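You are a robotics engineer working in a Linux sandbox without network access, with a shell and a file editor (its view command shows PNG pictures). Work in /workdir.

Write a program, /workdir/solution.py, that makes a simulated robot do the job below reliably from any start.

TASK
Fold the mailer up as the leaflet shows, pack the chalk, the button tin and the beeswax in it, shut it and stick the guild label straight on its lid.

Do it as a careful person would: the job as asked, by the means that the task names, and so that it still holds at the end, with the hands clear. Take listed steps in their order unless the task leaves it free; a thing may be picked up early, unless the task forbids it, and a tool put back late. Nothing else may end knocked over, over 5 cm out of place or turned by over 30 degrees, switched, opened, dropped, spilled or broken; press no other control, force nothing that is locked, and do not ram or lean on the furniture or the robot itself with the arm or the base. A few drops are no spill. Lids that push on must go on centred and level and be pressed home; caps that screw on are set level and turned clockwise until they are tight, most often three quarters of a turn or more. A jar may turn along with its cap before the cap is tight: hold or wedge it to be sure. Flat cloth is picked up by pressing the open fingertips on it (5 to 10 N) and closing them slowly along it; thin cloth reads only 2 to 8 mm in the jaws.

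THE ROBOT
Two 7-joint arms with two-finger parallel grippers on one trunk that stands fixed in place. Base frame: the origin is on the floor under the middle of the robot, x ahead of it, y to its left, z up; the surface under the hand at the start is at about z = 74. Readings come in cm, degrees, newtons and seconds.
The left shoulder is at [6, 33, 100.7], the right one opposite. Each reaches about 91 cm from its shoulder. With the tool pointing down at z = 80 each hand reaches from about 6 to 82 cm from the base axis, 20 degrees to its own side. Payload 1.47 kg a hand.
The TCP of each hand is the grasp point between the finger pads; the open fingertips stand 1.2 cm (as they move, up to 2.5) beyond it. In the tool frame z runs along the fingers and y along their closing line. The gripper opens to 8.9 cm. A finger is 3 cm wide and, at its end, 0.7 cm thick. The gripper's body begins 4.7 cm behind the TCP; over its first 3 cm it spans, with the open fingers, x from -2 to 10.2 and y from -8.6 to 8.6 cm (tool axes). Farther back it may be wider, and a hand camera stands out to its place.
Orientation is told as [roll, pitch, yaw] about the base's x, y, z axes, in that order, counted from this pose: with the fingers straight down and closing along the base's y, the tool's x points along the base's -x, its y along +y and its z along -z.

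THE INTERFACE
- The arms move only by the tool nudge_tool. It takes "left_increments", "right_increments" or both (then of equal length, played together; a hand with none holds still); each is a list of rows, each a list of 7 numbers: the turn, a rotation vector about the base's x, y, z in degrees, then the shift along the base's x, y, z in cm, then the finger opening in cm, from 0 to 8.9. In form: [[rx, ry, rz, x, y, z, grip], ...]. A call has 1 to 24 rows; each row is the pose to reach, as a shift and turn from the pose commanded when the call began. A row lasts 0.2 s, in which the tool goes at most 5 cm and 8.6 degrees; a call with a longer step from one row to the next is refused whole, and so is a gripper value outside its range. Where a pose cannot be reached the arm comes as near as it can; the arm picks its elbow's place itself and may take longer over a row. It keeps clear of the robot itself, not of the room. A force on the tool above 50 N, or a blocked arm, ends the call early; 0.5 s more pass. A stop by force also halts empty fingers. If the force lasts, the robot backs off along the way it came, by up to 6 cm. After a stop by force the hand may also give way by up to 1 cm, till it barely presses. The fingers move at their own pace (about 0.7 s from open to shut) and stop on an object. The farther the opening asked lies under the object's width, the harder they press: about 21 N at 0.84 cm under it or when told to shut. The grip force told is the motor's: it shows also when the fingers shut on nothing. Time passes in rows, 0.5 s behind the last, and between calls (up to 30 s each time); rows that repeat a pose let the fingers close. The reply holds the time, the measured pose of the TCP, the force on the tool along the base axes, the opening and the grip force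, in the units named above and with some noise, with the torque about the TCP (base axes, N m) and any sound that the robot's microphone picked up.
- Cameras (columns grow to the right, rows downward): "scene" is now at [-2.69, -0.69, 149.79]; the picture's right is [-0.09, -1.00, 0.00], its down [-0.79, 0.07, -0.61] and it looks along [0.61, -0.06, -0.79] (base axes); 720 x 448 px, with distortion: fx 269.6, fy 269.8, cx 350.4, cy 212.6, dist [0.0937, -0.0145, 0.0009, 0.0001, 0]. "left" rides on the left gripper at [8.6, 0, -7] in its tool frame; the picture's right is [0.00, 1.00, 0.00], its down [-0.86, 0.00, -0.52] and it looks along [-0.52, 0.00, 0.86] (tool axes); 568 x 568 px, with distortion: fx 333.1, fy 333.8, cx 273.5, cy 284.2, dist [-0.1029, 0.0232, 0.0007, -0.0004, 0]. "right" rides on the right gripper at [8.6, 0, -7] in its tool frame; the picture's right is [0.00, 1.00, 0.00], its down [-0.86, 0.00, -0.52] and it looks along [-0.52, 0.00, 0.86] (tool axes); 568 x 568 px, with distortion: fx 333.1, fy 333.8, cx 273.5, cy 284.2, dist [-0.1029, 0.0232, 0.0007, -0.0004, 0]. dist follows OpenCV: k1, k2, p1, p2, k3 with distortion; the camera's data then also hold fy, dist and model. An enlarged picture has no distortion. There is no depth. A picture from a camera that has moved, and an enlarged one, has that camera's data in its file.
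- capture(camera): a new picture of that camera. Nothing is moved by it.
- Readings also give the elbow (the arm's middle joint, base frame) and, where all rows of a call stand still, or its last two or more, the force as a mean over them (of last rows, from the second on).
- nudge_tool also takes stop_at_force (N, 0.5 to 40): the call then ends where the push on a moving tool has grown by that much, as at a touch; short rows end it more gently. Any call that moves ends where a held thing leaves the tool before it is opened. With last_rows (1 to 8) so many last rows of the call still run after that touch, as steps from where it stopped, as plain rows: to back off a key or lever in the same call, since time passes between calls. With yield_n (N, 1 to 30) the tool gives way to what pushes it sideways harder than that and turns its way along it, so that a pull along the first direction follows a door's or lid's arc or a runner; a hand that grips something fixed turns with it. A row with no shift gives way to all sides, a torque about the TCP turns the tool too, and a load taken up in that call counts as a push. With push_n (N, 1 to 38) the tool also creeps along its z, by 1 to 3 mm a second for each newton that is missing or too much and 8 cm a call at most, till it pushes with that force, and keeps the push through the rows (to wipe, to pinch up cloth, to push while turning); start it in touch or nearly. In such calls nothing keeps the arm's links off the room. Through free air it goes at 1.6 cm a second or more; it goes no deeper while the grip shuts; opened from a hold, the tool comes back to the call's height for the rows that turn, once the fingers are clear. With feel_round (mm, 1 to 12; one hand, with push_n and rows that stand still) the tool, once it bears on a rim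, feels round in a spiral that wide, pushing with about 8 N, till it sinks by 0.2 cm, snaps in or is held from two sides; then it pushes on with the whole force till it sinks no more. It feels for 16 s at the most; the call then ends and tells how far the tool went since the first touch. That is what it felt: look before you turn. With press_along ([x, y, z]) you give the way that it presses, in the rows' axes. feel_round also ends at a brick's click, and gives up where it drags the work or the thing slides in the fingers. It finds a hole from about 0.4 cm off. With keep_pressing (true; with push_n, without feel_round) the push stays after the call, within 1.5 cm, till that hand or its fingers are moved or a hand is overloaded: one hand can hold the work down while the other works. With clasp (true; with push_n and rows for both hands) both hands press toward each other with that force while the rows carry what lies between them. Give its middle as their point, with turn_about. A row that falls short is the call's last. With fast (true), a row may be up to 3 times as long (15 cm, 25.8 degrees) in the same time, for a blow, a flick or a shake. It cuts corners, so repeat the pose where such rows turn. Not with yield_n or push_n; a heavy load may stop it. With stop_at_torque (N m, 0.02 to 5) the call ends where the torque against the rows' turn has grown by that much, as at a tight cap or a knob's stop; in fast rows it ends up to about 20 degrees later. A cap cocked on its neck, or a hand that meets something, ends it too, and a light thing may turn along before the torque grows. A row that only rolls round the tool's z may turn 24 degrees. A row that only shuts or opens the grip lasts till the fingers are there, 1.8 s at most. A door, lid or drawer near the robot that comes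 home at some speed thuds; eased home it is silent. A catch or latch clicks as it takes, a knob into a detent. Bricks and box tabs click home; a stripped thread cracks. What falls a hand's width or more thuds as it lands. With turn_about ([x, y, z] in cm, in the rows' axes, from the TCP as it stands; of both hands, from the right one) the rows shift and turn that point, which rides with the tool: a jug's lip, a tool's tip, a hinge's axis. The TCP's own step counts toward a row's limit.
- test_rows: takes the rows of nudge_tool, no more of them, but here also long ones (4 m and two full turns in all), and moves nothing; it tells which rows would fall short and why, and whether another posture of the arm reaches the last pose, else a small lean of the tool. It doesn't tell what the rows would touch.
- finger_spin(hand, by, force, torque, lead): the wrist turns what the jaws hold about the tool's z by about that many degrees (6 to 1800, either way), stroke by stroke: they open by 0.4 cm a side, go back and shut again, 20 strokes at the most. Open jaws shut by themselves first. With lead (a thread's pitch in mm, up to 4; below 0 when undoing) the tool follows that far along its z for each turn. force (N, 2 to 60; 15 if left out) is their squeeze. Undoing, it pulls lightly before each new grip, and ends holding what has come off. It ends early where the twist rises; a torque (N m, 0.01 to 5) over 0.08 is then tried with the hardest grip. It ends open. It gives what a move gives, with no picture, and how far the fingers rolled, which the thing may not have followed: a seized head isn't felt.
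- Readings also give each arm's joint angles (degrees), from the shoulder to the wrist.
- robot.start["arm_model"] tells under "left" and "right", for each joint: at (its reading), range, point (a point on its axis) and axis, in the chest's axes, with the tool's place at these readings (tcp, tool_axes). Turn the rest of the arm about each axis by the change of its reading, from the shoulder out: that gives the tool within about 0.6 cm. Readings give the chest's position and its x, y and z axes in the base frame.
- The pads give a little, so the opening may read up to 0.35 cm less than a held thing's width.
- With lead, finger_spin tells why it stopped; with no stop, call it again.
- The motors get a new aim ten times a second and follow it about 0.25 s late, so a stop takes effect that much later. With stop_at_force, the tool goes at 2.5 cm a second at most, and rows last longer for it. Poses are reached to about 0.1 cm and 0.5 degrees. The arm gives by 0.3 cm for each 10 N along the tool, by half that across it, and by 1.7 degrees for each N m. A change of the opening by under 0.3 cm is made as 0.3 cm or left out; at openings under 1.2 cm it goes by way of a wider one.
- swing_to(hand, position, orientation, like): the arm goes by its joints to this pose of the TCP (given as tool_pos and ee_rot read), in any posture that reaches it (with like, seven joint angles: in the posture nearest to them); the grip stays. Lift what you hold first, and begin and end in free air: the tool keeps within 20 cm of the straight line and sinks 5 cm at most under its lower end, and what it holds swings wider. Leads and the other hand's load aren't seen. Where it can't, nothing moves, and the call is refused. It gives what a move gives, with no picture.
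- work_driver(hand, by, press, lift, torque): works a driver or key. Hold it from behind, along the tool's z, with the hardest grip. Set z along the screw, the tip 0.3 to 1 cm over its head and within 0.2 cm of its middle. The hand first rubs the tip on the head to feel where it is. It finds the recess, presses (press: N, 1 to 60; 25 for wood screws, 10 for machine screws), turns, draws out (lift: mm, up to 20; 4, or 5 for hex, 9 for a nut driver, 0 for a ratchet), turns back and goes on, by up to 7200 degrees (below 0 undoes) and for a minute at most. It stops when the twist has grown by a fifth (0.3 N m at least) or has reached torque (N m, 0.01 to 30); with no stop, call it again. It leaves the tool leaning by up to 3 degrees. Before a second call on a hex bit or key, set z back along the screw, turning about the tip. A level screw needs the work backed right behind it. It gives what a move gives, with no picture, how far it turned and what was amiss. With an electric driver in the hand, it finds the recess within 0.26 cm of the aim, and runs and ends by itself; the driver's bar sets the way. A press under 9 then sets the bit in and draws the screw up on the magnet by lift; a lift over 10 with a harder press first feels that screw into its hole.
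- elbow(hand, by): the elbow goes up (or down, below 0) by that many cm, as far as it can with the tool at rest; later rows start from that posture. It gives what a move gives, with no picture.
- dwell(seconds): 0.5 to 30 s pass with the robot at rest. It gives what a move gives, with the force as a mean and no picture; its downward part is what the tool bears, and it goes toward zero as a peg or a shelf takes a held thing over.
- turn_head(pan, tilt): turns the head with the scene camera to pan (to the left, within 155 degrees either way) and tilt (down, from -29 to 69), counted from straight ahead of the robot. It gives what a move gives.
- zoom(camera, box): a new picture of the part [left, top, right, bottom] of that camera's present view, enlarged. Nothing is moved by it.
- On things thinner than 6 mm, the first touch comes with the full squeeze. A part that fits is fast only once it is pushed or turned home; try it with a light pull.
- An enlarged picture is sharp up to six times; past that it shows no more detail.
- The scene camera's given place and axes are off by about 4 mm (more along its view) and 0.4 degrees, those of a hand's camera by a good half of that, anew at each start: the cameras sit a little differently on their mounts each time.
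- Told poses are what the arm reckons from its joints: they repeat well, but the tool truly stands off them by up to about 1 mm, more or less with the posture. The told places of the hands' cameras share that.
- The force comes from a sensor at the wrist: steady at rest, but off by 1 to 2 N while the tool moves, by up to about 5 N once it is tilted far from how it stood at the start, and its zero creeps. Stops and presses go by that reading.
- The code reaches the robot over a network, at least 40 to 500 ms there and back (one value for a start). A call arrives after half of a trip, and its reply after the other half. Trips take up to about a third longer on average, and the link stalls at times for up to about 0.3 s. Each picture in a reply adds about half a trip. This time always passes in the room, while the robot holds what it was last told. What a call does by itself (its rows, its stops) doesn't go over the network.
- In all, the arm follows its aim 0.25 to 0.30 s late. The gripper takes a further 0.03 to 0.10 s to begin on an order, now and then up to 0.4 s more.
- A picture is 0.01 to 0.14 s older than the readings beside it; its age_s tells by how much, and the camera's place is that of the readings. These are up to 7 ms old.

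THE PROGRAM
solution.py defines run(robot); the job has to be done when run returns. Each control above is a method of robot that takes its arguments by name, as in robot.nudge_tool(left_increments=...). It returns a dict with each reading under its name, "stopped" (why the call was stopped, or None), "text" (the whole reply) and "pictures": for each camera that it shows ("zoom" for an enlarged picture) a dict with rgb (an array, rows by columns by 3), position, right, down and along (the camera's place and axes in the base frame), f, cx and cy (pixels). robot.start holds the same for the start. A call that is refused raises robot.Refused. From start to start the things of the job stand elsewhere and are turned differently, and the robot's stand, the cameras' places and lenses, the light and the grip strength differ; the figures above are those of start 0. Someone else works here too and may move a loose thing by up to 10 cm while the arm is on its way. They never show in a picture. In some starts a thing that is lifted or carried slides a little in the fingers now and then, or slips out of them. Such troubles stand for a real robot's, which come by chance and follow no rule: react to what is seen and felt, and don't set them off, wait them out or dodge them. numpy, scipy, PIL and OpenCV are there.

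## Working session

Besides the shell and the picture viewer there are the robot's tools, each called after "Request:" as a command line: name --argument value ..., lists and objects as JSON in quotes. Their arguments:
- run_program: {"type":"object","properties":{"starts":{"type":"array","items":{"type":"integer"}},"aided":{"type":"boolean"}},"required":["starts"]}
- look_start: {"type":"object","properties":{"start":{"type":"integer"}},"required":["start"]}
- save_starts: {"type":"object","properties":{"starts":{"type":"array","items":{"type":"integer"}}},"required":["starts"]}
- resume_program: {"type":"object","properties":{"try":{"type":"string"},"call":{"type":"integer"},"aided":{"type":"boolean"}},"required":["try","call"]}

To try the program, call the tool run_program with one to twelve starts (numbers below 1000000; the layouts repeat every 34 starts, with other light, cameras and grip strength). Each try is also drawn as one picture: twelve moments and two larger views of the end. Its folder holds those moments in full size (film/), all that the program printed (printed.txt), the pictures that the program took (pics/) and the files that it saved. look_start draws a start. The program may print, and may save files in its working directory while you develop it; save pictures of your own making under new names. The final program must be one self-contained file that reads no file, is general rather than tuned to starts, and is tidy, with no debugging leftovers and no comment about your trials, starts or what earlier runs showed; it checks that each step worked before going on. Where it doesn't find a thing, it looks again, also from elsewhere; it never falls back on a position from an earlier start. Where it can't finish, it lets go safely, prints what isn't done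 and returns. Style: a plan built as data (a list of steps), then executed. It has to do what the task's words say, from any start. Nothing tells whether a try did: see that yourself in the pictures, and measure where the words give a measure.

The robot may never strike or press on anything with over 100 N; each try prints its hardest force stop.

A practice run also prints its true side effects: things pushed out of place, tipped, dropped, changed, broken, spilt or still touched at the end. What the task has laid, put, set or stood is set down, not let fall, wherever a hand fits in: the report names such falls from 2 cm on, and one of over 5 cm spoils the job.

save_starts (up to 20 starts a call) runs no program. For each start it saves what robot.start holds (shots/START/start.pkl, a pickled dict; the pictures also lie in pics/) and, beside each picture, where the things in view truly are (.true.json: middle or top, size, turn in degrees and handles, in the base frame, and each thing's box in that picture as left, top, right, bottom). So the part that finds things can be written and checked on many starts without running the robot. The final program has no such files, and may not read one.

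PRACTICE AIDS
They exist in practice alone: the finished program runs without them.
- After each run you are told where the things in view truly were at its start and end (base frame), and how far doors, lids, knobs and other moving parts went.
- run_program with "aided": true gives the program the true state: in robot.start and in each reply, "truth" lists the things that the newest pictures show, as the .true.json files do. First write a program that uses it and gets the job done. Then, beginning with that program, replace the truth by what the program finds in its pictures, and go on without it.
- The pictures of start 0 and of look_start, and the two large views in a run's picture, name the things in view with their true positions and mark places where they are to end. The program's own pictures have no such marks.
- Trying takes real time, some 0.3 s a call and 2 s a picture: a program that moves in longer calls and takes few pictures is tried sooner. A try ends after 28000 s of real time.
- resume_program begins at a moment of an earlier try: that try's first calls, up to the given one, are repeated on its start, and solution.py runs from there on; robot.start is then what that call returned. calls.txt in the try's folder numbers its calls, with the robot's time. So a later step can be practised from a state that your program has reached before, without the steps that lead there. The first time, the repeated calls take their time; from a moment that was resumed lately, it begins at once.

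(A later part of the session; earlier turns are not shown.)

Request:
run_program --starts '[123,129,133,141,142,143,144,145,146,147,148,149]' --aided true

```text
start 123: the program ran to its end; ended at 700 s after 412 calls; force stops 0; side effects: none; picture: runs/080_start123/film.png
truly, at the start (base frame, cm): mailer middle [55.7, 3.9, 74.1], turned -121.0 degrees; chalk middle [79.7, 23.5, 74.8], turned -58.0 degrees; mailer inside top [56.0, 3.7, 74.3], turned -121.0 degrees; button tin middle [50.6, 25.9, 74.8], turned -24.0 degrees; beeswax middle [50.1, 34.4, 74.8], turned -37.0 degrees; guild label middle [60.1, -30.8, 81.6], turned -101.0 degrees; mailer right wall top middle [47.6, -9.6, 74.1], turned to -0.0 degrees (shut 90.0, open 0.0); mailer right inner wall middle [45.9, -12.5, 74.1], turned to -0.0 degrees (shut 90.0, open 0.0); mailer right outer wall middle [49.3, -6.7, 74.1], turned to -0.0 degrees (shut 90.0, open 0.0); mailer right front ear middle [43.0, -1.6, 74.1], turned to -0.0 degrees (shut 90.0, open 0.0); mailer right back ear middle [56.8, -9.9, 74.1], turned to 0.0 degrees (shut 90.0, open 0.0); mailer front wall middle [48.6, 8.1, 74.1], turned to 0.0 degrees (shut 90.0, open 0.0); mailer right lid wing middle [64.3, -13.3, 74.1], turned to 0.0 degrees (shut 90.0, open 0.0); mailer back wall middle [62.7, -0.3, 74.1], turned to -0.0 degrees (shut 90.0, open 0.0); mailer lid middle [69.6, -4.4, 74.1], turned to -0.0 degrees (shut 90.0, open 0.0); label feeder middle [65.3, -31.8, 77.7], turned -101.0 degrees
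truly, at the end (base frame, cm): mailer middle [46.0, 3.0, 74.1], turned -88.0 degrees; guild label middle [45.9, 2.0, 80.2], turned -88.0 degrees; mailer left wall top middle [45.7, 12.0, 80.2], turned to 93.0 degrees (shut 90.0, open 0.0); mailer left front ear middle [42.7, 11.9, 77.1], turned to 89.4 degrees (shut 90.0, open 0.0); label feeder middle [65.3, -31.8, 77.7], turned -101.0 degrees; mailer left outer wall middle [45.6, 12.3, 77.2], turned to 89.6 degrees (shut 90.0, open 0.0); mailer left inner wall middle [45.7, 11.6, 77.2], turned to 86.3 degrees (shut 90.0, open 0.0); mailer left lid wing middle [45.8, 11.2, 77.8], turned to 90.5 degrees (shut 90.0, open 0.0)
truly, parts that move: mailer right wall top turns from 90 (shut) to 0 (open) degrees: -0 at the start, -0 to 94 on the way, 91.2 at the end; mailer right inner wall turns from 90 (shut) to 0 (open) degrees: -0 at the start, -0 to 122 on the way, 88.1 at the end; mailer right outer wall turns from 90 (shut) to 0 (open) degrees: -0 at the start, -0.2 to 90.4 on the way, 89.5 at the end; mailer right front ear turns from 90 (shut) to 0 (open) degrees: -0 at the start, -27.2 to 142.8 on the way, 89.4 at the end; mailer right back ear turns from 90 (shut) to 0 (open) degrees: 0 at the start, -21.5 to 139.7 on the way, 89.5 at the end; mailer front wall turns from 90 (shut) to 0 (open) degrees: 0 at the start, 0 to 146.4 on the way, 89.3 at the end; mailer right lid wing turns from 90 (shut) to 0 (open) degrees: 0 at the start, 0 to 158.1 on the way, 89.2 at the end; mailer back wall turns from 90 (shut) to 0 (open) degrees: -0 at the start, -0 to 146.1 on the way, 91.2 at the end
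done; call 410

start 129: the program ran to its end; ended at 792 s after 422 calls; force stops 0; side effects: none; picture: runs/080_start129/film.png
truly, at the start (base frame, cm): mailer middle [60.8, -7.5, 74.1], turned -110.0 degrees; chalk middle [53.0, 30.2, 74.8], turned 120.0 degrees; mailer inside top [61.2, -7.7, 74.3], turned -110.0 degrees; button tin middle [55.1, 15.5, 74.8], turned -129.0 degrees; beeswax middle [71.8, 18.0, 74.8], turned -111.0 degrees; guild label middle [65.6, -43.4, 81.6], turned -66.0 degrees; mailer right inner wall middle [54.3, -25.4, 74.1], turned to -0.0 degrees (shut 90.0, open 0.0); mailer right wall top middle [55.4, -22.4, 74.1], turned to -0.0 degrees (shut 90.0, open 0.0); mailer right outer wall middle [56.6, -19.2, 74.1], turned to -0.0 degrees (shut 90.0, open 0.0); mailer right front ear middle [49.4, -15.3, 74.1], turned to -0.0 degrees (shut 90.0, open 0.0); mailer right back ear middle [64.5, -20.9, 74.1], turned to 0.0 degrees (shut 90.0, open 0.0); mailer front wall middle [53.2, -4.7, 74.1], turned to 0.0 degrees (shut 90.0, open 0.0); mailer left front ear middle [57.1, 5.8, 74.1], turned to -0.0 degrees (shut 90.0, open 0.0); mailer right lid wing middle [72.5, -22.9, 74.1], turned to 0.0 degrees (shut 90.0, open 0.0); label feeder middle [70.4, -41.3, 77.7], turned -66.0 degrees; mailer back wall middle [68.5, -10.3, 74.1], turned to -0.0 degrees (shut 90.0, open 0.0)
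truly, at the end (base frame, cm): mailer middle [48.8, 0.2, 74.1], turned -89.0 degrees; guild label middle [48.6, -0.9, 80.2], turned -89.0 degrees
truly, parts that move: mailer right inner wall turns from 90 (shut) to 0 (open) degrees: -0 at the start, -0 to 119.7 on the way, 88.5 at the end; mailer right wall top turns from 90 (shut) to 0 (open) degrees: -0 at the start, -0 to 93.9 on the way, 90.8 at the end; mailer right outer wall turns from 90 (shut) to 0 (open) degrees: -0 at the start, -0.1 to 90.4 on the way, 89.5 at the end; mailer right front ear turns from 90 (shut) to 0 (open) degrees: -0 at the start, -27.9 to 140.3 on the way, 89.4 at the end; mailer right back ear turns from 90 (shut) to 0 (open) degrees: 0 at the start, -20.4 to 138.8 on the way, 89.5 at the end; mailer front wall turns from 90 (shut) to 0 (open) degrees: 0 at the start, 0 to 146.9 on the way, 89.2 at the end; mailer left front ear turns from 90 (shut) to 0 (open) degrees: -0 at the start, -27.9 to 151.2 on the way, 89.4 at the end; mailer right lid wing turns from 90 (shut) to 0 (open) degrees: 0 at the start, 0 to 159.3 on the way, 90.7 at the end
done; call 422

start 133: the program ran to its end; ended at 874 s after 465 calls; force stops 0; side effects: none; picture: runs/080_start133/film.png
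truly, at the start (base frame, cm): mailer middle [57.4, -5.3, 74.1], turned -118.0 degrees; chalk middle [65.5, 28.9, 74.8], turned 102.0 degrees; mailer inside top [57.8, -5.5, 74.3], turned -118.0 degrees; button tin middle [55.0, 30.9, 74.8], turned 92.0 degrees; beeswax middle [77.8, 11.7, 74.8], turned 39.0 degrees; guild label middle [57.1, -34.0, 81.6], turned -54.0 degrees; mailer right front ear middle [45.0, -11.4, 74.1], turned to -0.0 degrees (shut 90.0, open 0.0); mailer right wall top middle [49.9, -19.2, 74.1], turned to -0.0 degrees (shut 90.0, open 0.0); mailer right outer wall middle [51.5, -16.2, 74.1], turned to -0.0 degrees (shut 90.0, open 0.0); mailer right inner wall middle [48.4, -22.1, 74.1], turned to -0.0 degrees (shut 90.0, open 0.0); mailer front wall middle [50.2, -1.5, 74.1], turned to 0.0 degrees (shut 90.0, open 0.0); mailer right back ear middle [59.2, -19.1, 74.1], turned to 0.0 degrees (shut 90.0, open 0.0); label feeder middle [61.4, -31.0, 77.7], turned -54.0 degrees; mailer back wall middle [64.6, -9.2, 74.1], turned to -0.0 degrees (shut 90.0, open 0.0); mailer right lid wing middle [66.8, -22.2, 74.1], turned to 0.0 degrees (shut 90.0, open 0.0); mailer left front ear middle [55.7, 8.4, 74.1], turned to -0.0 degrees (shut 90.0, open 0.0)
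truly, at the end (base frame, cm): mailer middle [46.0, 6.5, 74.1], turned -87.0 degrees; guild label middle [45.8, 5.5, 80.2], turned -86.0 degrees; mailer left wall top middle [45.5, 15.5, 80.2], turned to 92.7 degrees (shut 90.0, open 0.0); mailer left front ear middle [42.6, 15.3, 77.1], turned to 89.4 degrees (shut 90.0, open 0.0); label feeder middle [61.4, -31.0, 77.7], turned -55.0 degrees; mailer left outer wall middle [45.5, 15.8, 77.2], turned to 89.6 degrees (shut 90.0, open 0.0); mailer left lid wing middle [45.7, 14.7, 77.8], turned to 89.8 degrees (shut 90.0, open 0.0); mailer left inner wall middle [45.5, 15.1, 77.3], turned to 86.6 degrees (shut 90.0, open 0.0)
truly, parts that move: mailer right front ear turns from 90 (shut) to 0 (open) degrees: -0 at the start, -27.7 to 142.1 on the way, 89.4 at the end; mailer right wall top turns from 90 (shut) to 0 (open) degrees: -0 at the start, -0 to 93.9 on the way, 91 at the end; mailer right outer wall turns from 90 (shut) to 0 (open) degrees: -0 at the start, -0.1 to 90.4 on the way, 89.5 at the end; mailer right inner wall turns from 90 (shut) to 0 (open) degrees: -0 at the start, -0 to 119.3 on the way, 88.3 at the end; mailer front wall turns from 90 (shut) to 0 (open) degrees: 0 at the start, 0 to 146.5 on the way, 89.2 at the end; mailer right back ear turns from 90 (shut) to 0 (open) degrees: 0 at the start, -21.4 to 139.3 on the way, 89.5 at the end; mailer back wall turns from 90 (shut) to 0 (open) degrees: -0 at the start, -0 to 146 on the way, 91.2 at the end; mailer right lid wing turns from 90 (shut) to 0 (open) degrees: 0 at the start, 0 to 156.9 on the way, 89.1 at the end
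done; call 465

start 141: the program ran to its end; ended at 783 s after 427 calls; force stops 0; side effects: none; picture: runs/080_start141/film.png
truly, at the start (base frame, cm): mailer middle [60.5, -4.8, 74.1], turned 125.0 degrees; chalk middle [63.7, 29.6, 74.8], turned -117.0 degrees; mailer inside top [60.1, -5.1, 74.3], turned 125.0 degrees; button tin middle [77.0, 28.0, 74.8], turned -173.0 degrees; beeswax middle [51.4, 28.7, 74.8], turned -10.0 degrees; guild label middle [58.7, -38.4, 81.6], turned -91.0 degrees; mailer right inner wall middle [49.5, 10.8, 74.1], turned to -0.0 degrees (shut 90.0, open 0.0); mailer right wall top middle [51.4, 8.1, 74.1], turned to -0.0 degrees (shut 90.0, open 0.0); mailer lid middle [47.2, -14.2, 74.1], turned to -0.0 degrees (shut 90.0, open 0.0); mailer right lid wing middle [41.2, -5.6, 74.1], turned to 0.0 degrees (shut 90.0, open 0.0); mailer tuck flap middle [40.9, -18.6, 74.1], turned to -0.0 degrees (shut 90.0, open 0.0); mailer right outer wall middle [53.3, 5.3, 74.1], turned to -0.0 degrees (shut 90.0, open 0.0); mailer back wall middle [53.7, -9.6, 74.1], turned to -0.0 degrees (shut 90.0, open 0.0); mailer right front ear middle [60.6, 9.0, 74.1], turned to -0.0 degrees (shut 90.0, open 0.0); mailer right back ear middle [47.4, -0.3, 74.1], turned to 0.0 degrees (shut 90.0, open 0.0); mailer left lid wing middle [53.2, -22.7, 74.1], turned to 0.0 degrees (shut 90.0, open 0.0)
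truly, at the end (base frame, cm): mailer middle [48.8, 0.6, 74.1], turned -92.0 degrees; guild label middle [48.6, -0.5, 80.2], turned -92.0 degrees; label feeder middle [64.0, -38.5, 77.7], turned -91.0 degrees; mailer left wall top middle [49.0, 9.6, 80.2], turned to 93.0 degrees (shut 90.0, open 0.0)
truly, parts that move: mailer right inner wall turns from 90 (shut) to 0 (open) degrees: -0 at the start, -0 to 116.1 on the way, 88.5 at the end; mailer right wall top turns from 90 (shut) to 0 (open) degrees: -0 at the start, -0 to 93.8 on the way, 90.8 at the end; mailer lid turns from 90 (shut) to 0 (open) degrees: -0 at the start, -1.8 to 91.5 on the way, 91.5 at the end; mailer right lid wing turns from 90 (shut) to 0 (open) degrees: 0 at the start, 0 to 157.7 on the way, 89.5 at the end; mailer tuck flap turns from 90 (shut) to 0 (open) degrees: -0 at the start, -0 to 114.4 on the way, 88.1 at the end; mailer right outer wall turns from 90 (shut) to 0 (open) degrees: -0 at the start, -0.2 to 90.4 on the way, 89.5 at the end; mailer back wall turns from 90 (shut) to 0 (open) degrees: -0 at the start, -0 to 145.3 on the way, 91.2 at the end; mailer right front ear turns from 90 (shut) to 0 (open) degrees: -0 at the start, -27.9 to 143.1 on the way, 89.4 at the end
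done; call 425

start 142: the program ran to its end; ended at 782 s after 440 calls; force stops 0; side effects: none; picture: runs/080_start142/film.png
truly, at the start (base frame, cm): mailer middle [52.2, -0.5, 74.1], turned -60.0 degrees; chalk middle [85.8, 19.9, 74.8], turned -52.0 degrees; mailer inside top [52.5, -0.3, 74.3], turned -60.0 degrees; button tin middle [50.3, 28.9, 74.8], turned 21.0 degrees; beeswax middle [75.4, 37.4, 74.8], turned 156.0 degrees; guild label middle [56.3, -35.9, 81.6], turned -99.0 degrees; mailer left inner wall middle [42.6, 16.0, 74.1], turned to -0.0 degrees (shut 90.0, open 0.0); mailer left wall top middle [44.3, 13.2, 74.1], turned to -0.0 degrees (shut 90.0, open 0.0); mailer left outer wall middle [46.0, 10.2, 74.1], turned to -0.0 degrees (shut 90.0, open 0.0); mailer left back ear middle [53.5, 13.3, 74.1], turned to 0.0 degrees (shut 90.0, open 0.0); mailer left front ear middle [39.6, 5.2, 74.1], turned to -0.0 degrees (shut 90.0, open 0.0); mailer left lid wing middle [61.0, 16.7, 74.1], turned to 0.0 degrees (shut 90.0, open 0.0); mailer front wall middle [45.1, -4.6, 74.1], turned to 0.0 degrees (shut 90.0, open 0.0); mailer right front ear middle [50.9, -14.3, 74.1], turned to -0.0 degrees (shut 90.0, open 0.0); mailer back wall middle [59.3, 3.6, 74.1], turned to -0.0 degrees (shut 90.0, open 0.0); mailer right outer wall middle [58.4, -11.2, 74.1], turned to -0.0 degrees (shut 90.0, open 0.0)
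truly, at the end (base frame, cm): mailer middle [44.5, 1.5, 74.1], turned -93.0 degrees; guild label middle [44.2, 0.7, 80.2], turned -94.0 degrees; label feeder middle [61.5, -36.6, 77.7], turned -99.0 degrees; mailer left wall top middle [44.9, 10.5, 80.2], turned to 92.8 degrees (shut 90.0, open 0.0); mailer left front ear middle [42.0, 10.6, 77.1], turned to 89.4 degrees (shut 90.0, open 0.0); mailer left outer wall middle [45.0, 10.8, 77.2], turned to 89.6 degrees (shut 90.0, open 0.0)
truly, parts that move: mailer left inner wall turns from 90 (shut) to 0 (open) degrees: -0 at the start, -0 to 109.3 on the way, 86.5 at the end; mailer left wall top turns from 90 (shut) to 0 (open) degrees: -0 at the start, -0 to 99 on the way, 92.8 at the end; mailer left outer wall turns from 90 (shut) to 0 (open) degrees: -0 at the start, -0 to 90.4 on the way, 89.6 at the end; mailer left back ear turns from 90 (shut) to 0 (open) degrees: 0 at the start, -19.9 to 146.5 on the way, 89.5 at the end; mailer left front ear turns from 90 (shut) to 0 (open) degrees: -0 at the start, -27.9 to 151.1 on the way, 89.4 at the end; mailer left lid wing turns from 90 (shut) to 0 (open) degrees: 0 at the start, 0 to 157.3 on the way, 89 at the end; mailer front wall turns from 90 (shut) to 0 (open) degrees: 0 at the start, 0 to 146.9 on the way, 89.2 at the end; mailer right front ear turns from 90 (shut) to 0 (open) degrees: -0 at the start, -27.9 to 145.6 on the way, 89.4 at the end
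Trouble on trying to roll the right wall in and lock it: the lid has slid in the jaws
done; call 437

start 143: the program ran to its end; ended at 845 s after 424 calls; force stops 0; side effects: none; picture: runs/080_start143/film.png
truly, at the start (base frame, cm): mailer middle [53.4, 4.1, 74.1], turned -105.0 degrees; chalk middle [80.2, 17.0, 74.8], turned -109.0 degrees; mailer inside top [53.8, 4.0, 74.3], turned -105.0 degrees; button tin middle [69.1, 18.5, 74.8], turned -33.0 degrees; beeswax middle [48.3, 26.1, 74.8], turned -2.0 degrees; guild label middle [63.1, -42.0, 81.6], turned -83.0 degrees; mailer right inner wall middle [48.4, -14.3, 74.1], turned to -0.0 degrees (shut 90.0, open 0.0); mailer right wall top middle [49.2, -11.1, 74.1], turned to -0.0 degrees (shut 90.0, open 0.0); mailer left front ear middle [48.6, 17.1, 74.1], turned to -0.0 degrees (shut 90.0, open 0.0); mailer right outer wall middle [50.1, -7.9, 74.1], turned to -0.0 degrees (shut 90.0, open 0.0); mailer right front ear middle [42.7, -4.6, 74.1], turned to -0.0 degrees (shut 90.0, open 0.0); mailer left inner wall middle [58.4, 22.5, 74.1], turned to -0.0 degrees (shut 90.0, open 0.0); mailer left wall top middle [57.5, 19.3, 74.1], turned to -0.0 degrees (shut 90.0, open 0.0); mailer left outer wall middle [56.6, 16.1, 74.1], turned to -0.0 degrees (shut 90.0, open 0.0); mailer right back ear middle [58.2, -8.9, 74.1], turned to 0.0 degrees (shut 90.0, open 0.0); mailer front wall middle [45.5, 6.3, 74.1], turned to 0.0 degrees (shut 90.0, open 0.0)
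truly, at the end (base frame, cm): mailer middle [45.3, 0.7, 74.1], turned -89.0 degrees; guild label middle [45.0, 0.0, 80.2], turned -91.0 degrees; mailer left wall top middle [45.2, 9.7, 80.2], turned to 92.7 degrees (shut 90.0, open 0.0); label feeder middle [68.3, -41.4, 77.7], turned -83.0 degrees; mailer right wall top middle [45.5, -8.4, 80.2], turned to 91.7 degrees (shut 90.0, open 0.0)
truly, parts that move: mailer right inner wall turns from 90 (shut) to 0 (open) degrees: -0 at the start, -0 to 113.7 on the way, 87.6 at the end; mailer right wall top turns from 90 (shut) to 0 (open) degrees: -0 at the start, -0 to 94 on the way, 91.7 at the end; mailer left front ear turns from 90 (shut) to 0 (open) degrees: -0 at the start, -27.9 to 153.3 on the way, 89.4 at the end; mailer right outer wall turns from 90 (shut) to 0 (open) degrees: -0 at the start, -0.2 to 90.4 on the way, 89.6 at the end; mailer right front ear turns from 90 (shut) to 0 (open) degrees: -0 at the start, -27.9 to 143.1 on the way, 89.4 at the end; mailer left inner wall turns from 90 (shut) to 0 (open) degrees: -0 at the start, -0 to 109.4 on the way, 86.6 at the end; mailer left wall top turns from 90 (shut) to 0 (open) degrees: -0 at the start, -0 to 99.1 on the way, 92.7 at the end; mailer left outer wall turns from 90 (shut) to 0 (open) degrees: -0 at the start, -0 to 90.4 on the way, 89.6 at the end
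done; call 423

start 144: the program ran to its end; ended at 839 s after 392 calls; force stops 0; side effects: none; picture: runs/080_start144/film.png
truly, at the start (base frame, cm): mailer middle [58.0, 6.8, 74.1], turned -128.0 degrees; chalk middle [66.2, 45.2, 74.8], turned 58.0 degrees; mailer inside top [58.3, 6.5, 74.3], turned -128.0 degrees; button tin middle [73.5, 35.1, 74.8], turned 160.0 degrees; beeswax middle [52.1, 27.6, 74.8], turned -158.0 degrees; guild label middle [63.5, -26.7, 81.6], turned -126.0 degrees; mailer right inner wall middle [46.3, -8.3, 74.1], turned to -0.0 degrees (shut 90.0, open 0.0); mailer right wall top middle [48.3, -5.7, 74.1], turned to -0.0 degrees (shut 90.0, open 0.0); mailer right outer wall middle [50.4, -3.0, 74.1], turned to -0.0 degrees (shut 90.0, open 0.0); mailer right front ear middle [44.7, 2.9, 74.1], turned to -0.0 degrees (shut 90.0, open 0.0); mailer right back ear middle [57.4, -7.0, 74.1], turned to 0.0 degrees (shut 90.0, open 0.0); mailer left front ear middle [58.5, 20.6, 74.1], turned to -0.0 degrees (shut 90.0, open 0.0); mailer front wall middle [51.5, 11.8, 74.1], turned to 0.0 degrees (shut 90.0, open 0.0); mailer right lid wing middle [64.4, -11.4, 74.1], turned to 0.0 degrees (shut 90.0, open 0.0); mailer back wall middle [64.5, 1.7, 74.1], turned to -0.0 degrees (shut 90.0, open 0.0); mailer left outer wall middle [65.6, 16.6, 74.1], turned to -0.0 degrees (shut 90.0, open 0.0)
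truly, at the end (base frame, cm): mailer middle [45.1, 0.4, 74.1], turned -85.0 degrees; guild label middle [45.4, -0.9, 80.2], turned -85.0 degrees; mailer left wall top middle [44.4, 9.4, 80.2], turned to 93.1 degrees (shut 90.0, open 0.0); mailer right wall top middle [45.9, -8.6, 80.2], turned to 91.4 degrees (shut 90.0, open 0.0)
truly, parts that move: mailer right inner wall turns from 90 (shut) to 0 (open) degrees: -0 at the start, -0 to 118.4 on the way, 87.9 at the end; mailer right wall top turns from 90 (shut) to 0 (open) degrees: -0 at the start, -0 to 93.8 on the way, 91.4 at the end; mailer right outer wall turns from 90 (shut) to 0 (open) degrees: -0 at the start, -0.1 to 90.4 on the way, 89.5 at the end; mailer right front ear turns from 90 (shut) to 0 (open) degrees: -0 at the start, -27.9 to 142.3 on the way, 89.4 at the end; mailer right back ear turns from 90 (shut) to 0 (open) degrees: 0 at the start, -22 to 138 on the way, 89.5 at the end; mailer left front ear turns from 90 (shut) to 0 (open) degrees: -0 at the start, -27.9 to 156.6 on the way, 89.4 at the end; mailer front wall turns from 90 (shut) to 0 (open) degrees: 0 at the start, 0 to 147.2 on the way, 89.2 at the end; mailer right lid wing turns from 90 (shut) to 0 (open) degrees: 0 at the start, 0 to 161.2 on the way, 92.8 at the end
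done; call 392

start 145: the program ran to its end; ended at 772 s after 467 calls; force stops 1, the hardest at 50 N; side effects: none; picture: runs/080_start145/film.png
truly, at the start (base frame, cm): mailer middle [58.3, 2.2, 74.1], turned 43.0 degrees; chalk middle [66.0, 33.8, 74.8], turned -136.0 degrees; mailer inside top [58.0, 2.5, 74.3], turned 43.0 degrees; button tin middle [70.4, 26.2, 74.8], turned 88.0 degrees; beeswax middle [80.5, 30.9, 74.8], turned -25.0 degrees; guild label middle [71.5, -33.6, 81.6], turned -107.0 degrees; mailer tuck flap middle [42.1, 19.8, 74.1], turned to -0.0 degrees (shut 90.0, open 0.0); mailer lid middle [47.3, 14.2, 74.1], turned to -0.0 degrees (shut 90.0, open 0.0); mailer right lid wing middle [55.0, 21.2, 74.1], turned to 0.0 degrees (shut 90.0, open 0.0); mailer left inner wall middle [44.2, -10.7, 74.1], turned to -0.0 degrees (shut 90.0, open 0.0); mailer left lid wing middle [39.6, 7.1, 74.1], turned to 0.0 degrees (shut 90.0, open 0.0); mailer left wall top middle [46.6, -8.5, 74.1], turned to -0.0 degrees (shut 90.0, open 0.0); mailer left back ear middle [44.5, 0.6, 74.1], turned to 0.0 degrees (shut 90.0, open 0.0); mailer left outer wall middle [49.1, -6.2, 74.1], turned to -0.0 degrees (shut 90.0, open 0.0); mailer back wall middle [52.7, 8.3, 74.1], turned to -0.0 degrees (shut 90.0, open 0.0); mailer right back ear middle [61.1, 15.8, 74.1], turned to 0.0 degrees (shut 90.0, open 0.0)
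truly, at the end (base frame, cm): mailer middle [47.3, 1.2, 74.1], turned -86.0 degrees; guild label middle [47.7, -0.1, 80.2], turned -86.0 degrees; mailer left wall top middle [46.7, 10.2, 80.2], turned to 92.9 degrees (shut 90.0, open 0.0)
truly, parts that move: mailer tuck flap turns from 90 (shut) to 0 (open) degrees: -0 at the start, -0 to 115.4 on the way, 88.1 at the end; mailer lid turns from 90 (shut) to 0 (open) degrees: -0 at the start, -1.4 to 91.5 on the way, 91.5 at the end; mailer right lid wing turns from 90 (shut) to 0 (open) degrees: 0 at the start, 0 to 157.1 on the way, 89 at the end; mailer left inner wall turns from 90 (shut) to 0 (open) degrees: -0 at the start, -0 to 109.4 on the way, 86.5 at the end; mailer left lid wing turns from 90 (shut) to 0 (open) degrees: 0 at the start, 0 to 157.8 on the way, 89 at the end; mailer left wall top turns from 90 (shut) to 0 (open) degrees: -0 at the start, -0 to 99.1 on the way, 92.9 at the end; mailer left back ear turns from 90 (shut) to 0 (open) degrees: 0 at the start, -20.8 to 146.8 on the way, 89.5 at the end; mailer left outer wall turns from 90 (shut) to 0 (open) degrees: -0 at the start, -0.1 to 90.4 on the way, 89.6 at the end
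Trouble on trying to fold the front wall up: stopped in row 4 (left hand): the force on the tool passed its limit at 50 N (the readings are from after the stop); the commanded pose is now the measured one
done; call 466

start 146: the program ran to its end; ended at 817 s after 450 calls; force stops 0; side effects: none; picture: runs/080_start146/film.png
truly, at the start (base frame, cm): mailer middle [60.6, -6.2, 74.1], turned 8.0 degrees; chalk middle [73.2, 29.6, 74.8], turned 137.0 degrees; mailer inside top [60.6, -5.8, 74.3], turned 8.0 degrees; button tin middle [46.8, 30.7, 74.8], turned -63.0 degrees; beeswax middle [46.6, 21.9, 74.8], turned -3.0 degrees; guild label middle [54.2, -42.4, 81.6], turned -87.0 degrees; mailer left front ear middle [50.6, -15.7, 74.1], turned to -0.0 degrees (shut 90.0, open 0.0); mailer left inner wall middle [41.7, -8.8, 74.1], turned to -0.0 degrees (shut 90.0, open 0.0); mailer left wall top middle [45.0, -8.3, 74.1], turned to -0.0 degrees (shut 90.0, open 0.0); mailer left outer wall middle [48.3, -7.9, 74.1], turned to -0.0 degrees (shut 90.0, open 0.0); mailer tuck flap middle [57.4, 17.5, 74.1], turned to -0.0 degrees (shut 90.0, open 0.0); mailer left lid wing middle [48.1, 8.5, 74.1], turned to 0.0 degrees (shut 90.0, open 0.0); mailer lid middle [58.4, 9.9, 74.1], turned to -0.0 degrees (shut 90.0, open 0.0); mailer front wall middle [61.7, -14.3, 74.1], turned to 0.0 degrees (shut 90.0, open 0.0); mailer left back ear middle [48.4, 0.3, 74.1], turned to 0.0 degrees (shut 90.0, open 0.0); mailer back wall middle [59.5, 2.0, 74.1], turned to -0.0 degrees (shut 90.0, open 0.0)
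truly, at the end (base frame, cm): mailer middle [45.2, 0.8, 74.1], turned -91.0 degrees; guild label middle [44.9, 0.3, 80.2], turned -97.0 degrees; label feeder middle [59.5, -42.1, 77.7], turned -87.0 degrees; mailer left wall top middle [45.4, 9.8, 80.2], turned to 92.9 degrees (shut 90.0, open 0.0); mailer right wall top middle [45.0, -8.2, 80.2], turned to 90.5 degrees (shut 90.0, open 0.0); mailer left front ear middle [42.5, 9.9, 77.1], turned to 89.4 degrees (shut 90.0, open 0.0)
truly, parts that move: mailer left front ear turns from 90 (shut) to 0 (open) degrees: -0 at the start, -28.1 to 153.1 on the way, 89.4 at the end; mailer left inner wall turns from 90 (shut) to 0 (open) degrees: -0 at the start, -0 to 109.2 on the way, 86.4 at the end; mailer left wall top turns from 90 (shut) to 0 (open) degrees: -0 at the start, -0 to 98 on the way, 92.9 at the end; mailer left outer wall turns from 90 (shut) to 0 (open) degrees: -0 at the start, -0 to 90.5 on the way, 89.6 at the end; mailer tuck flap turns from 90 (shut) to 0 (open) degrees: -0 at the start, -0.2 to 113.7 on the way, 88.1 at the end; mailer left lid wing turns from 90 (shut) to 0 (open) degrees: 0 at the start, 0 to 157.8 on the way, 89.4 at the end; mailer lid turns from 90 (shut) to 0 (open) degrees: -0 at the start, -1.4 to 91.5 on the way, 91.5 at the end; mailer front wall turns from 90 (shut) to 0 (open) degrees: 0 at the start, 0 to 147.2 on the way, 89.2 at the end
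Trouble on trying to press the label down: the label is not straight on the lid
Trouble on trying to press the label down: the label is not straight on the lid
FAILED at 18 press the label down call 449

start 147: the program ran to its end; ended at 821 s after 461 calls; force stops 0; side effects: none; picture: runs/080_start147/film.png
truly, at the start (base frame, cm): mailer middle [46.7, -9.6, 74.1], turned -100.0 degrees; chalk middle [78.0, -1.7, 74.8], turned 161.0 degrees; mailer inside top [47.0, -9.7, 74.3], turned -100.0 degrees; button tin middle [51.3, 22.4, 74.8], turned -158.0 degrees; beeswax middle [69.1, 18.0, 74.8], turned 22.0 degrees; guild label middle [71.0, -35.1, 81.6], turned -108.0 degrees; mailer right outer wall middle [44.5, -21.8, 74.1], turned to -0.0 degrees (shut 90.0, open 0.0); mailer right wall top middle [43.9, -25.2, 74.1], turned to -0.0 degrees (shut 90.0, open 0.0); mailer right front ear middle [36.8, -19.3, 74.1], turned to -0.0 degrees (shut 90.0, open 0.0); mailer right inner wall middle [43.4, -28.4, 74.1], turned to -0.0 degrees (shut 90.0, open 0.0); mailer right back ear middle [52.7, -22.1, 74.1], turned to 0.0 degrees (shut 90.0, open 0.0); mailer front wall middle [38.6, -8.2, 74.1], turned to 0.0 degrees (shut 90.0, open 0.0); mailer left inner wall middle [49.9, 9.2, 74.1], turned to -0.0 degrees (shut 90.0, open 0.0); mailer left wall top middle [49.4, 5.9, 74.1], turned to -0.0 degrees (shut 90.0, open 0.0); mailer back wall middle [54.7, -11.0, 74.1], turned to -0.0 degrees (shut 90.0, open 0.0); mailer left front ear middle [40.7, 2.9, 74.1], turned to -0.0 degrees (shut 90.0, open 0.0)
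truly, at the end (base frame, cm): mailer middle [46.2, 0.7, 74.1], turned -90.0 degrees; guild label middle [46.0, -0.2, 80.2], turned -90.0 degrees; mailer left wall top middle [46.1, 9.7, 80.2], turned to 92.7 degrees (shut 90.0, open 0.0)
truly, parts that move: mailer right outer wall turns from 90 (shut) to 0 (open) degrees: -0 at the start, -0.2 to 90.4 on the way, 89.5 at the end; mailer right wall top turns from 90 (shut) to 0 (open) degrees: -0 at the start, -0 to 93.9 on the way, 91.2 at the end; mailer right front ear turns from 90 (shut) to 0 (open) degrees: -0 at the start, -27.9 to 144.1 on the way, 89.4 at the end; mailer right inner wall turns from 90 (shut) to 0 (open) degrees: -0 at the start, -0 to 122.2 on the way, 88.2 at the end; mailer right back ear turns from 90 (shut) to 0 (open) degrees: 0 at the start, -19.8 to 138 on the way, 89.5 at the end; mailer front wall turns from 90 (shut) to 0 (open) degrees: 0 at the start, 0 to 147.1 on the way, 89.3 at the end; mailer left inner wall turns from 90 (shut) to 0 (open) degrees: -0 at the start, -0 to 108.1 on the way, 86.6 at the end; mailer left wall top turns from 90 (shut) to 0 (open) degrees: -0 at the start, -0 to 99 on the way, 92.7 at the end
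Trouble on trying to pack the chalk: the chalk has left the fingers
done; call 460

start 148: the program ran to its end; ended at 803 s after 456 calls; force stops 0; side effects: none; picture: runs/080_start148/film.png
truly, at the start (base frame, cm): mailer middle [56.9, -1.2, 74.1], turned -97.0 degrees; chalk middle [78.1, 15.3, 74.8], turned 148.0 degrees; mailer inside top [57.3, -1.2, 74.3], turned -97.0 degrees; button tin middle [74.0, 23.1, 74.8], turned 103.0 degrees; beeswax middle [56.1, 33.0, 74.8], turned 159.0 degrees; guild label middle [60.8, -34.6, 81.6], turned -83.0 degrees; mailer left inner wall middle [59.1, 17.8, 74.1], turned to -0.0 degrees (shut 90.0, open 0.0); mailer left front ear middle [50.2, 11.0, 74.1], turned to -0.0 degrees (shut 90.0, open 0.0); mailer left wall top middle [58.8, 14.5, 74.1], turned to -0.0 degrees (shut 90.0, open 0.0); mailer left outer wall middle [58.4, 11.2, 74.1], turned to -0.0 degrees (shut 90.0, open 0.0); mailer left back ear middle [66.2, 9.1, 74.1], turned to 0.0 degrees (shut 90.0, open 0.0); mailer right front ear middle [47.6, -11.4, 74.1], turned to -0.0 degrees (shut 90.0, open 0.0); mailer front wall middle [48.8, -0.2, 74.1], turned to 0.0 degrees (shut 90.0, open 0.0); mailer right wall top middle [55.1, -16.8, 74.1], turned to -0.0 degrees (shut 90.0, open 0.0); mailer right outer wall middle [55.5, -13.5, 74.1], turned to -0.0 degrees (shut 90.0, open 0.0); mailer right inner wall middle [54.7, -20.1, 74.1], turned to -0.0 degrees (shut 90.0, open 0.0)
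truly, at the end (base frame, cm): mailer middle [48.7, 1.2, 74.1], turned -85.0 degrees; guild label middle [46.3, 0.3, 80.6], turned -69.0 degrees; label feeder middle [66.0, -34.0, 77.7], turned -83.0 degrees; mailer left wall top middle [47.9, 10.2, 80.2], turned to 92.6 degrees (shut 90.0, open 0.0)
truly, parts that move: mailer left inner wall turns from 90 (shut) to 0 (open) degrees: -0 at the start, -0 to 108.8 on the way, 86.7 at the end; mailer left front ear turns from 90 (shut) to 0 (open) degrees: -0 at the start, -27.9 to 153.4 on the way, 89.4 at the end; mailer left wall top turns from 90 (shut) to 0 (open) degrees: -0 at the start, -0 to 99 on the way, 92.6 at the end; mailer left outer wall turns from 90 (shut) to 0 (open) degrees: -0 at the start, -0 to 90.4 on the way, 89.6 at the end; mailer left back ear turns from 90 (shut) to 0 (open) degrees: 0 at the start, -22.3 to 149.2 on the way, 89.5 at the end; mailer right front ear turns from 90 (shut) to 0 (open) degrees: -0 at the start, -27.9 to 141.2 on the way, 89.4 at the end; mailer front wall turns from 90 (shut) to 0 (open) degrees: 0 at the start, 0 to 147 on the way, 89.2 at the end; mailer right wall top turns from 90 (shut) to 0 (open) degrees: -0 at the start, -0 to 93.9 on the way, 91.5 at the end
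Trouble on trying to press the label down: the label is not straight on the lid
Trouble on trying to press the label down: the label is not straight on the lid
FAILED at 18 press the label down call 454

start 149: the program ran to its end; ended at 753 s after 407 calls; force stops 0; side effects: none; picture: runs/080_start149/film.png
truly, at the start (base frame, cm): mailer middle [60.9, 4.7, 74.1], turned -175.0 degrees; chalk middle [71.9, 30.4, 74.8], turned 78.0 degrees; mailer inside top [60.9, 4.3, 74.3], turned -175.0 degrees; button tin middle [46.7, 29.0, 74.8], turned 171.0 degrees; beeswax middle [60.9, 27.0, 74.8], turned -159.0 degrees; guild label middle [66.6, -30.2, 81.6], turned -80.0 degrees; mailer front wall middle [60.2, 12.9, 74.1], turned to 0.0 degrees (shut 90.0, open 0.0); mailer right inner wall middle [41.9, 3.1, 74.1], turned to -0.0 degrees (shut 90.0, open 0.0); mailer right back ear middle [50.3, -4.2, 74.1], turned to 0.0 degrees (shut 90.0, open 0.0); mailer right lid wing middle [51.8, -12.3, 74.1], turned to 0.0 degrees (shut 90.0, open 0.0); mailer right front ear middle [49.0, 11.8, 74.1], turned to -0.0 degrees (shut 90.0, open 0.0); mailer right wall top middle [45.1, 3.4, 74.1], turned to -0.0 degrees (shut 90.0, open 0.0); mailer left front ear middle [71.4, 13.7, 74.1], turned to -0.0 degrees (shut 90.0, open 0.0); mailer right outer wall middle [48.5, 3.7, 74.1], turned to -0.0 degrees (shut 90.0, open 0.0); mailer lid middle [62.2, -11.5, 74.1], turned to -0.0 degrees (shut 90.0, open 0.0); mailer back wall middle [61.5, -3.5, 74.1], turned to -0.0 degrees (shut 90.0, open 0.0)
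truly, at the end (base frame, cm): mailer middle [45.7, 0.9, 74.1], turned -87.0 degrees; guild label middle [46.0, 0.0, 80.2], turned -87.0 degrees; mailer left wall top middle [45.3, 9.9, 80.2], turned to 92.9 degrees (shut 90.0, open 0.0); mailer left front ear middle [42.4, 9.8, 77.1], turned to 89.4 degrees (shut 90.0, open 0.0)
truly, parts that move: mailer front wall turns from 90 (shut) to 0 (open) degrees: 0 at the start, 0 to 147.4 on the way, 89.3 at the end; mailer right inner wall turns from 90 (shut) to 0 (open) degrees: -0 at the start, -0 to 119.6 on the way, 88.3 at the end; mailer right back ear turns from 90 (shut) to 0 (open) degrees: 0 at the start, -21.1 to 141.2 on the way, 89.5 at the end; mailer right lid wing turns from 90 (shut) to 0 (open) degrees: 0 at the start, 0 to 157.5 on the way, 89.2 at the end; mailer right front ear turns from 90 (shut) to 0 (open) degrees: -0 at the start, -28.7 to 142.5 on the way, 89.4 at the end; mailer right wall top turns from 90 (shut) to 0 (open) degrees: -0 at the start, -0 to 93.9 on the way, 91 at the end; mailer left front ear turns from 90 (shut) to 0 (open) degrees: -0 at the start, -28.7 to 152.6 on the way, 89.4 at the end; mailer right outer wall turns from 90 (shut) to 0 (open) degrees: -0 at the start, -0.1 to 90.4 on the way, 89.5 at the end
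done; call 404
```

```bash
cd /workdir; dev/lg 080_start146 16 17 | grep -v feel_lip | cut -c1-170; dev/lg 080_start148 16 17 | grep -v feel_lip | cut -c1-170
```

```text
== 16 take the label call 339
340 t655 retreat:4 l(21.93,-7.91,16.03) w2.96
341 t657 sw hands_aside:6 l(42.06,-11.57,28.51) w2.96
342 t658 retreat:4 r(22.01,0.49,17.97) F(-1,0,0) w5.00
343 t660 sw hands_aside:6 r(45.96,-9.53,28.76) w5.00
 see label: err [-0.02 -0.18] 0.4
 see label: err [-0.13 -0.23] 0.0
346 t665 face_label:11 r(45.94,-9.50,28.53) w2.52
347 t668 sw face_label:12 r(44.44,5.57,14.94) w2.52
 see label: err [-0.2 0.2] 0.4
358 t681 take_label:20 L[ 0.09 -0.79 7.65] F[-0.5 0.1 0.1] w1.21 lab[0. 0. 7.9] 0
359 t683 take_label:23 L[-0.03 -0.72 7.43] F[-0.2 -2.3 0.3] w0.12 lab[0. 0.1 8.1] 0
360 t684 comes_free:1 r(43.90,9.81,7.46) F(-1,-3,0) w0.44
361 t686 comes_free:2 r(43.98,9.89,7.46) F(1,-1,1) w0.09
362 t687 comes_free:4 r(43.93,9.70,7.68) F(-1,0,0) w0.09
363 t688 comes_free:4 r(43.99,9.52,8.23) F(-1,0,0) w0.03
364 t690 comes_free:4 r(43.96,9.12,8.99) F(-1,0,0) w0.03
365 t692 comes_free:4 r(44.06,8.46,9.78) w0.03
366 t694 take_label:27 L[ 0.04 -5.73 16.41] F[-0.6 0.1 -0.2] w0.03 lab[ 0. -4.9 16.1] 1
== 17 stick the label on the lid call 366
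 see mailer: err [-0.12 0.05] -0.3 [44.58 1.75] -91.3 {'lid': 90} misfit 0.0 |
 REFUSED swing_to stick_label:7 it found no way there; nothing moved
368 t696 sw stick_label:7 r(28.54,8.66,15.49) F(-1,0,0) w0.03
369 t698 sw stick_label:7 r(16.37,6.56,15.02) F(-1,1,1) w0.03
370 t700 sw stick_label:7 r(1.03,-4.83,15.96) F(-1,0,0) w0.03
371 t702 stick_label:8 r(1.06,-0.56,9.51) F(-1,0,0) w0.03
372 t704 sw stick_label:9 l(15.97,3.99,19.96) F(-1,0,1) w2.96
373 t705 stick_label:9 l(16.01,3.99,19.98) w0.00
374 t707 stick_label:10 l(4.93,3.49,15.04) w0.00
 see held label: err [ 0.3 -0.23] 0.6 [81.0, 84.7] box yaw -91.3 label -89.4 [1.17 0.15 0. ]
376 t708 stick_label:17 r(0.84,-0.71,9.50) F(-1,0,0) w0.03
377 t711 stick_label:18 r(0.79,-0.60,7.22) F(-1,0,0) w0.03
378 t712 stick_label:20 l(-1.06,2.28,7.62) w0.00
379 t714 stick_label:21 l(-1.01,2.37,6.91) F(3,-4,14) w0.00
380 t716 stick_label:22 r(0.74,-0.53,7.57) F(-2,4,-2) w0.80
381 t718 stick_label:23 r(0.73,-4.06,9.53) F(-1,0,0) w0.80
382 t720 stick_label:24 r(0.72,-6.18,13.59) w0.80
383 t722 stick_label:25 r(18.70,-6.14,19.46) F(-1,0,0) w0.80 J4!7
384 t724 stick_label:26 l(2.08,0.02,9.01) F(1,0,-1) w0.00
== 16 take the label call 342
343 t641 retreat:4 l(22.05,-7.59,16.02) F(0,0,1) w2.95
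344 t643 sw hands_aside:6 l(42.92,-10.47,28.52) w2.95
345 t644 retreat:4 r(21.93,0.20,18.02) F(1,0,0) w4.95
346 t646 sw hands_aside:6 r(44.74,-17.27,28.70) F(1,0,0) w4.95
 see label: err [0.3 0.1] 1.0
 see label: err [0.23 0. ] -0.4
349 t651 face_label:11 r(44.75,-17.26,28.47) F(1,0,0) w2.48
350 t654 sw face_label:12 r(37.64,5.46,15.02) F(2,-2,-1) w2.48
 see label: err [-0.4 0.1] -0.5
362 t667 take_label:20 L[-0.1 -0.7 7.6] F[ 0.4 -1.2 -1.1] w1.15 lab[0. 0. 7.7] 0
363 t669 take_label:23 L[-0.06 -0.65 7.56] F[ 2. -3.2 0.6] w0.07 lab[0.1 0.2 8.1] 0
364 t671 comes_free:1 r(37.33,9.55,7.60) F(0,-3,2) w0.12
365 t672 comes_free:2 r(37.48,9.42,7.49) F(2,-3,0) w0.07
366 t673 comes_free:4 r(37.39,9.23,7.74) F(3,0,-1) w0.07
367 t675 comes_free:4 r(37.51,9.00,8.29) F(2,-2,-1) w0.05
368 t676 comes_free:4 r(37.46,8.72,8.92) F(2,-2,-1) w0.05
369 t678 comes_free:4 r(37.45,7.98,9.72) F(3,-2,-1) w0.05
370 t680 take_label:27 L[-0.09 -5.7 16.47] F[ 2.4 -2. -1.5] w0.05 lab[ 0.1 -4.8 16.2] 0
== 17 stick the label on the lid call 370
 see mailer: err [-0.05 -0.02] 0.4 [47.75 1.98] -85.6 {'lid': 90} misfit 0.0 |
 REFUSED swing_to stick_label:7 it found no way there; nothing moved
372 t683 sw stick_label:7 r(20.35,5.67,17.57) F(1,-1,-2) w0.05
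373 t685 sw stick_label:7 r(10.03,1.53,16.47) F(1,-1,-3) w0.05
 REFUSED swing_to stick_label:7 it found no way there; nothing moved
374 t687 sw stick_label:7 r(4.85,-1.49,16.95) F(2,-1,-1) w0.05
375 t689 sw stick_label:7 r(0.98,-4.84,16.06) F(2,-2,-2) w0.05
376 t690 stick_label:8 r(1.04,-0.59,9.46) F(2,-2,-1) w0.05
377 t692 sw stick_label:9 l(15.95,3.99,19.95) F(1,2,-1) w2.95
378 t694 stick_label:9 l(16.00,3.99,19.99) F(0,1,0) w0.00
379 t695 stick_label:10 l(5.00,3.48,14.99) F(0,1,0) w0.00
 see held label: err [ 0.08 -0.11] 0.3 [81.6, 84.6] box yaw -85.6 label -84.7 [1.22 0.43 0. ]
381 t697 stick_label:17 r(0.81,-0.94,9.51) F(3,-2,-1) w0.05
382 t699 stick_label:18 r(0.24,-0.93,7.85) F(-1,-4,8) w0.05
383 t701 stick_label:20 l(-1.01,2.29,7.61) w0.00
384 t702 stick_label:21 l(-1.06,2.53,6.90) F(1,0,11) w0.00
385 t704 stick_label:22 r(0.75,-1.00,7.50) F(2,-2,-1) w0.80
386 t706 stick_label:23 r(0.69,-4.41,9.49) F(2,-2,-1) w0.80
387 t708 stick_label:24 r(0.70,-6.40,13.52) F(2,-2,-1) w0.80
388 t710 stick_label:25 r(18.73,-6.43,19.50) F(2,-2,-1) w0.80
389 t712 stick_label:26 l(1.94,0.02,8.97) w0.00
```

```bash
cd /workdir && dev/lg 080_start145 2 2 | cut -c1-190 | head -24
```

```text
== 2 fold the front wall up call 72
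 see mailer: err [ 0.05 -0. ] 0.4 [47.55 2.1 ] -89.6 {} misfit 0.5 |
74 t148 sw fold_front_wall:22 l(8.96,1.97,13.03) w0.00
75 t149 fold_front_wall:22 l(8.99,1.99,13.05) w4.01
76 t151 sw fold_front_wall:22 r(12.00,-13.05,12.98) w0.00
77 t153 fold_front_wall:23 l(-2.96,1.46,1.14) F(2,0,4) w4.01 r(7.94,-13.02,8.05) w0.00
78 t154 fold_front_wall:24 l(-3.07,1.50,1.06) F(7,-8,27) w4.22
79 t156 fold_front_wall:25 r(4.04,-12.13,-3.46) F(0,0,1) w0.00
80 t158 fold_front_wall:26 r(4.04,-10.88,-3.43) w0.00 >> stopped in row 4 (left hand): the force on the tool passed its limit at 50 N (the readings are from after the stop); the commanded po
 !! TROUBLE stopped in row 4 (left hand): the force on the tool passed its limit at 50 N (the readings are from
81 t158 let_go:8 l(-3.16,1.77,1.30) w5.98
82 t160 retreat:4 l(-3.06,5.65,6.98) w5.98
83 t161 retreat:4 l(-3.08,5.63,7.00) w5.98 >> left hand out of reach, approached as far as the arm can: row 1 (row 1: the arm is stretched; short by 2.4 cm and 0.0 degrees)
84 t164 retreat:4 l(21.92,5.85,13.99) w5.98
 !! TROUBLE stopped in row 4 (left hand): the force on the tool passed its limit at 50 N (the readings are from
85 t166 let_go:8 r(4.06,-10.95,-3.49) w2.01
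86 t167 retreat:4 r(4.04,-14.22,2.65) w2.01
87 t168 retreat:4 r(4.04,-14.24,14.02) w2.01
88 t171 retreat:4 r(25.97,-14.36,13.96) w2.01 J4!1
 see mailer: err [ 0.15 -0. ] 0.1 [48.85 2. ] -88.9 {} misfit 0.6 |
90 t172 retreat:4 l(21.94,4.83,13.99) w5.98
91 t175 sw hands_aside:6 l(42.23,-14.07,28.83) w5.98
92 t175 retreat:4 r(25.65,-15.97,14.09) w2.01 J4!1
93 t178 sw hands_aside:6 r(45.66,-15.76,28.51) F(0,1,0) w2.01
```

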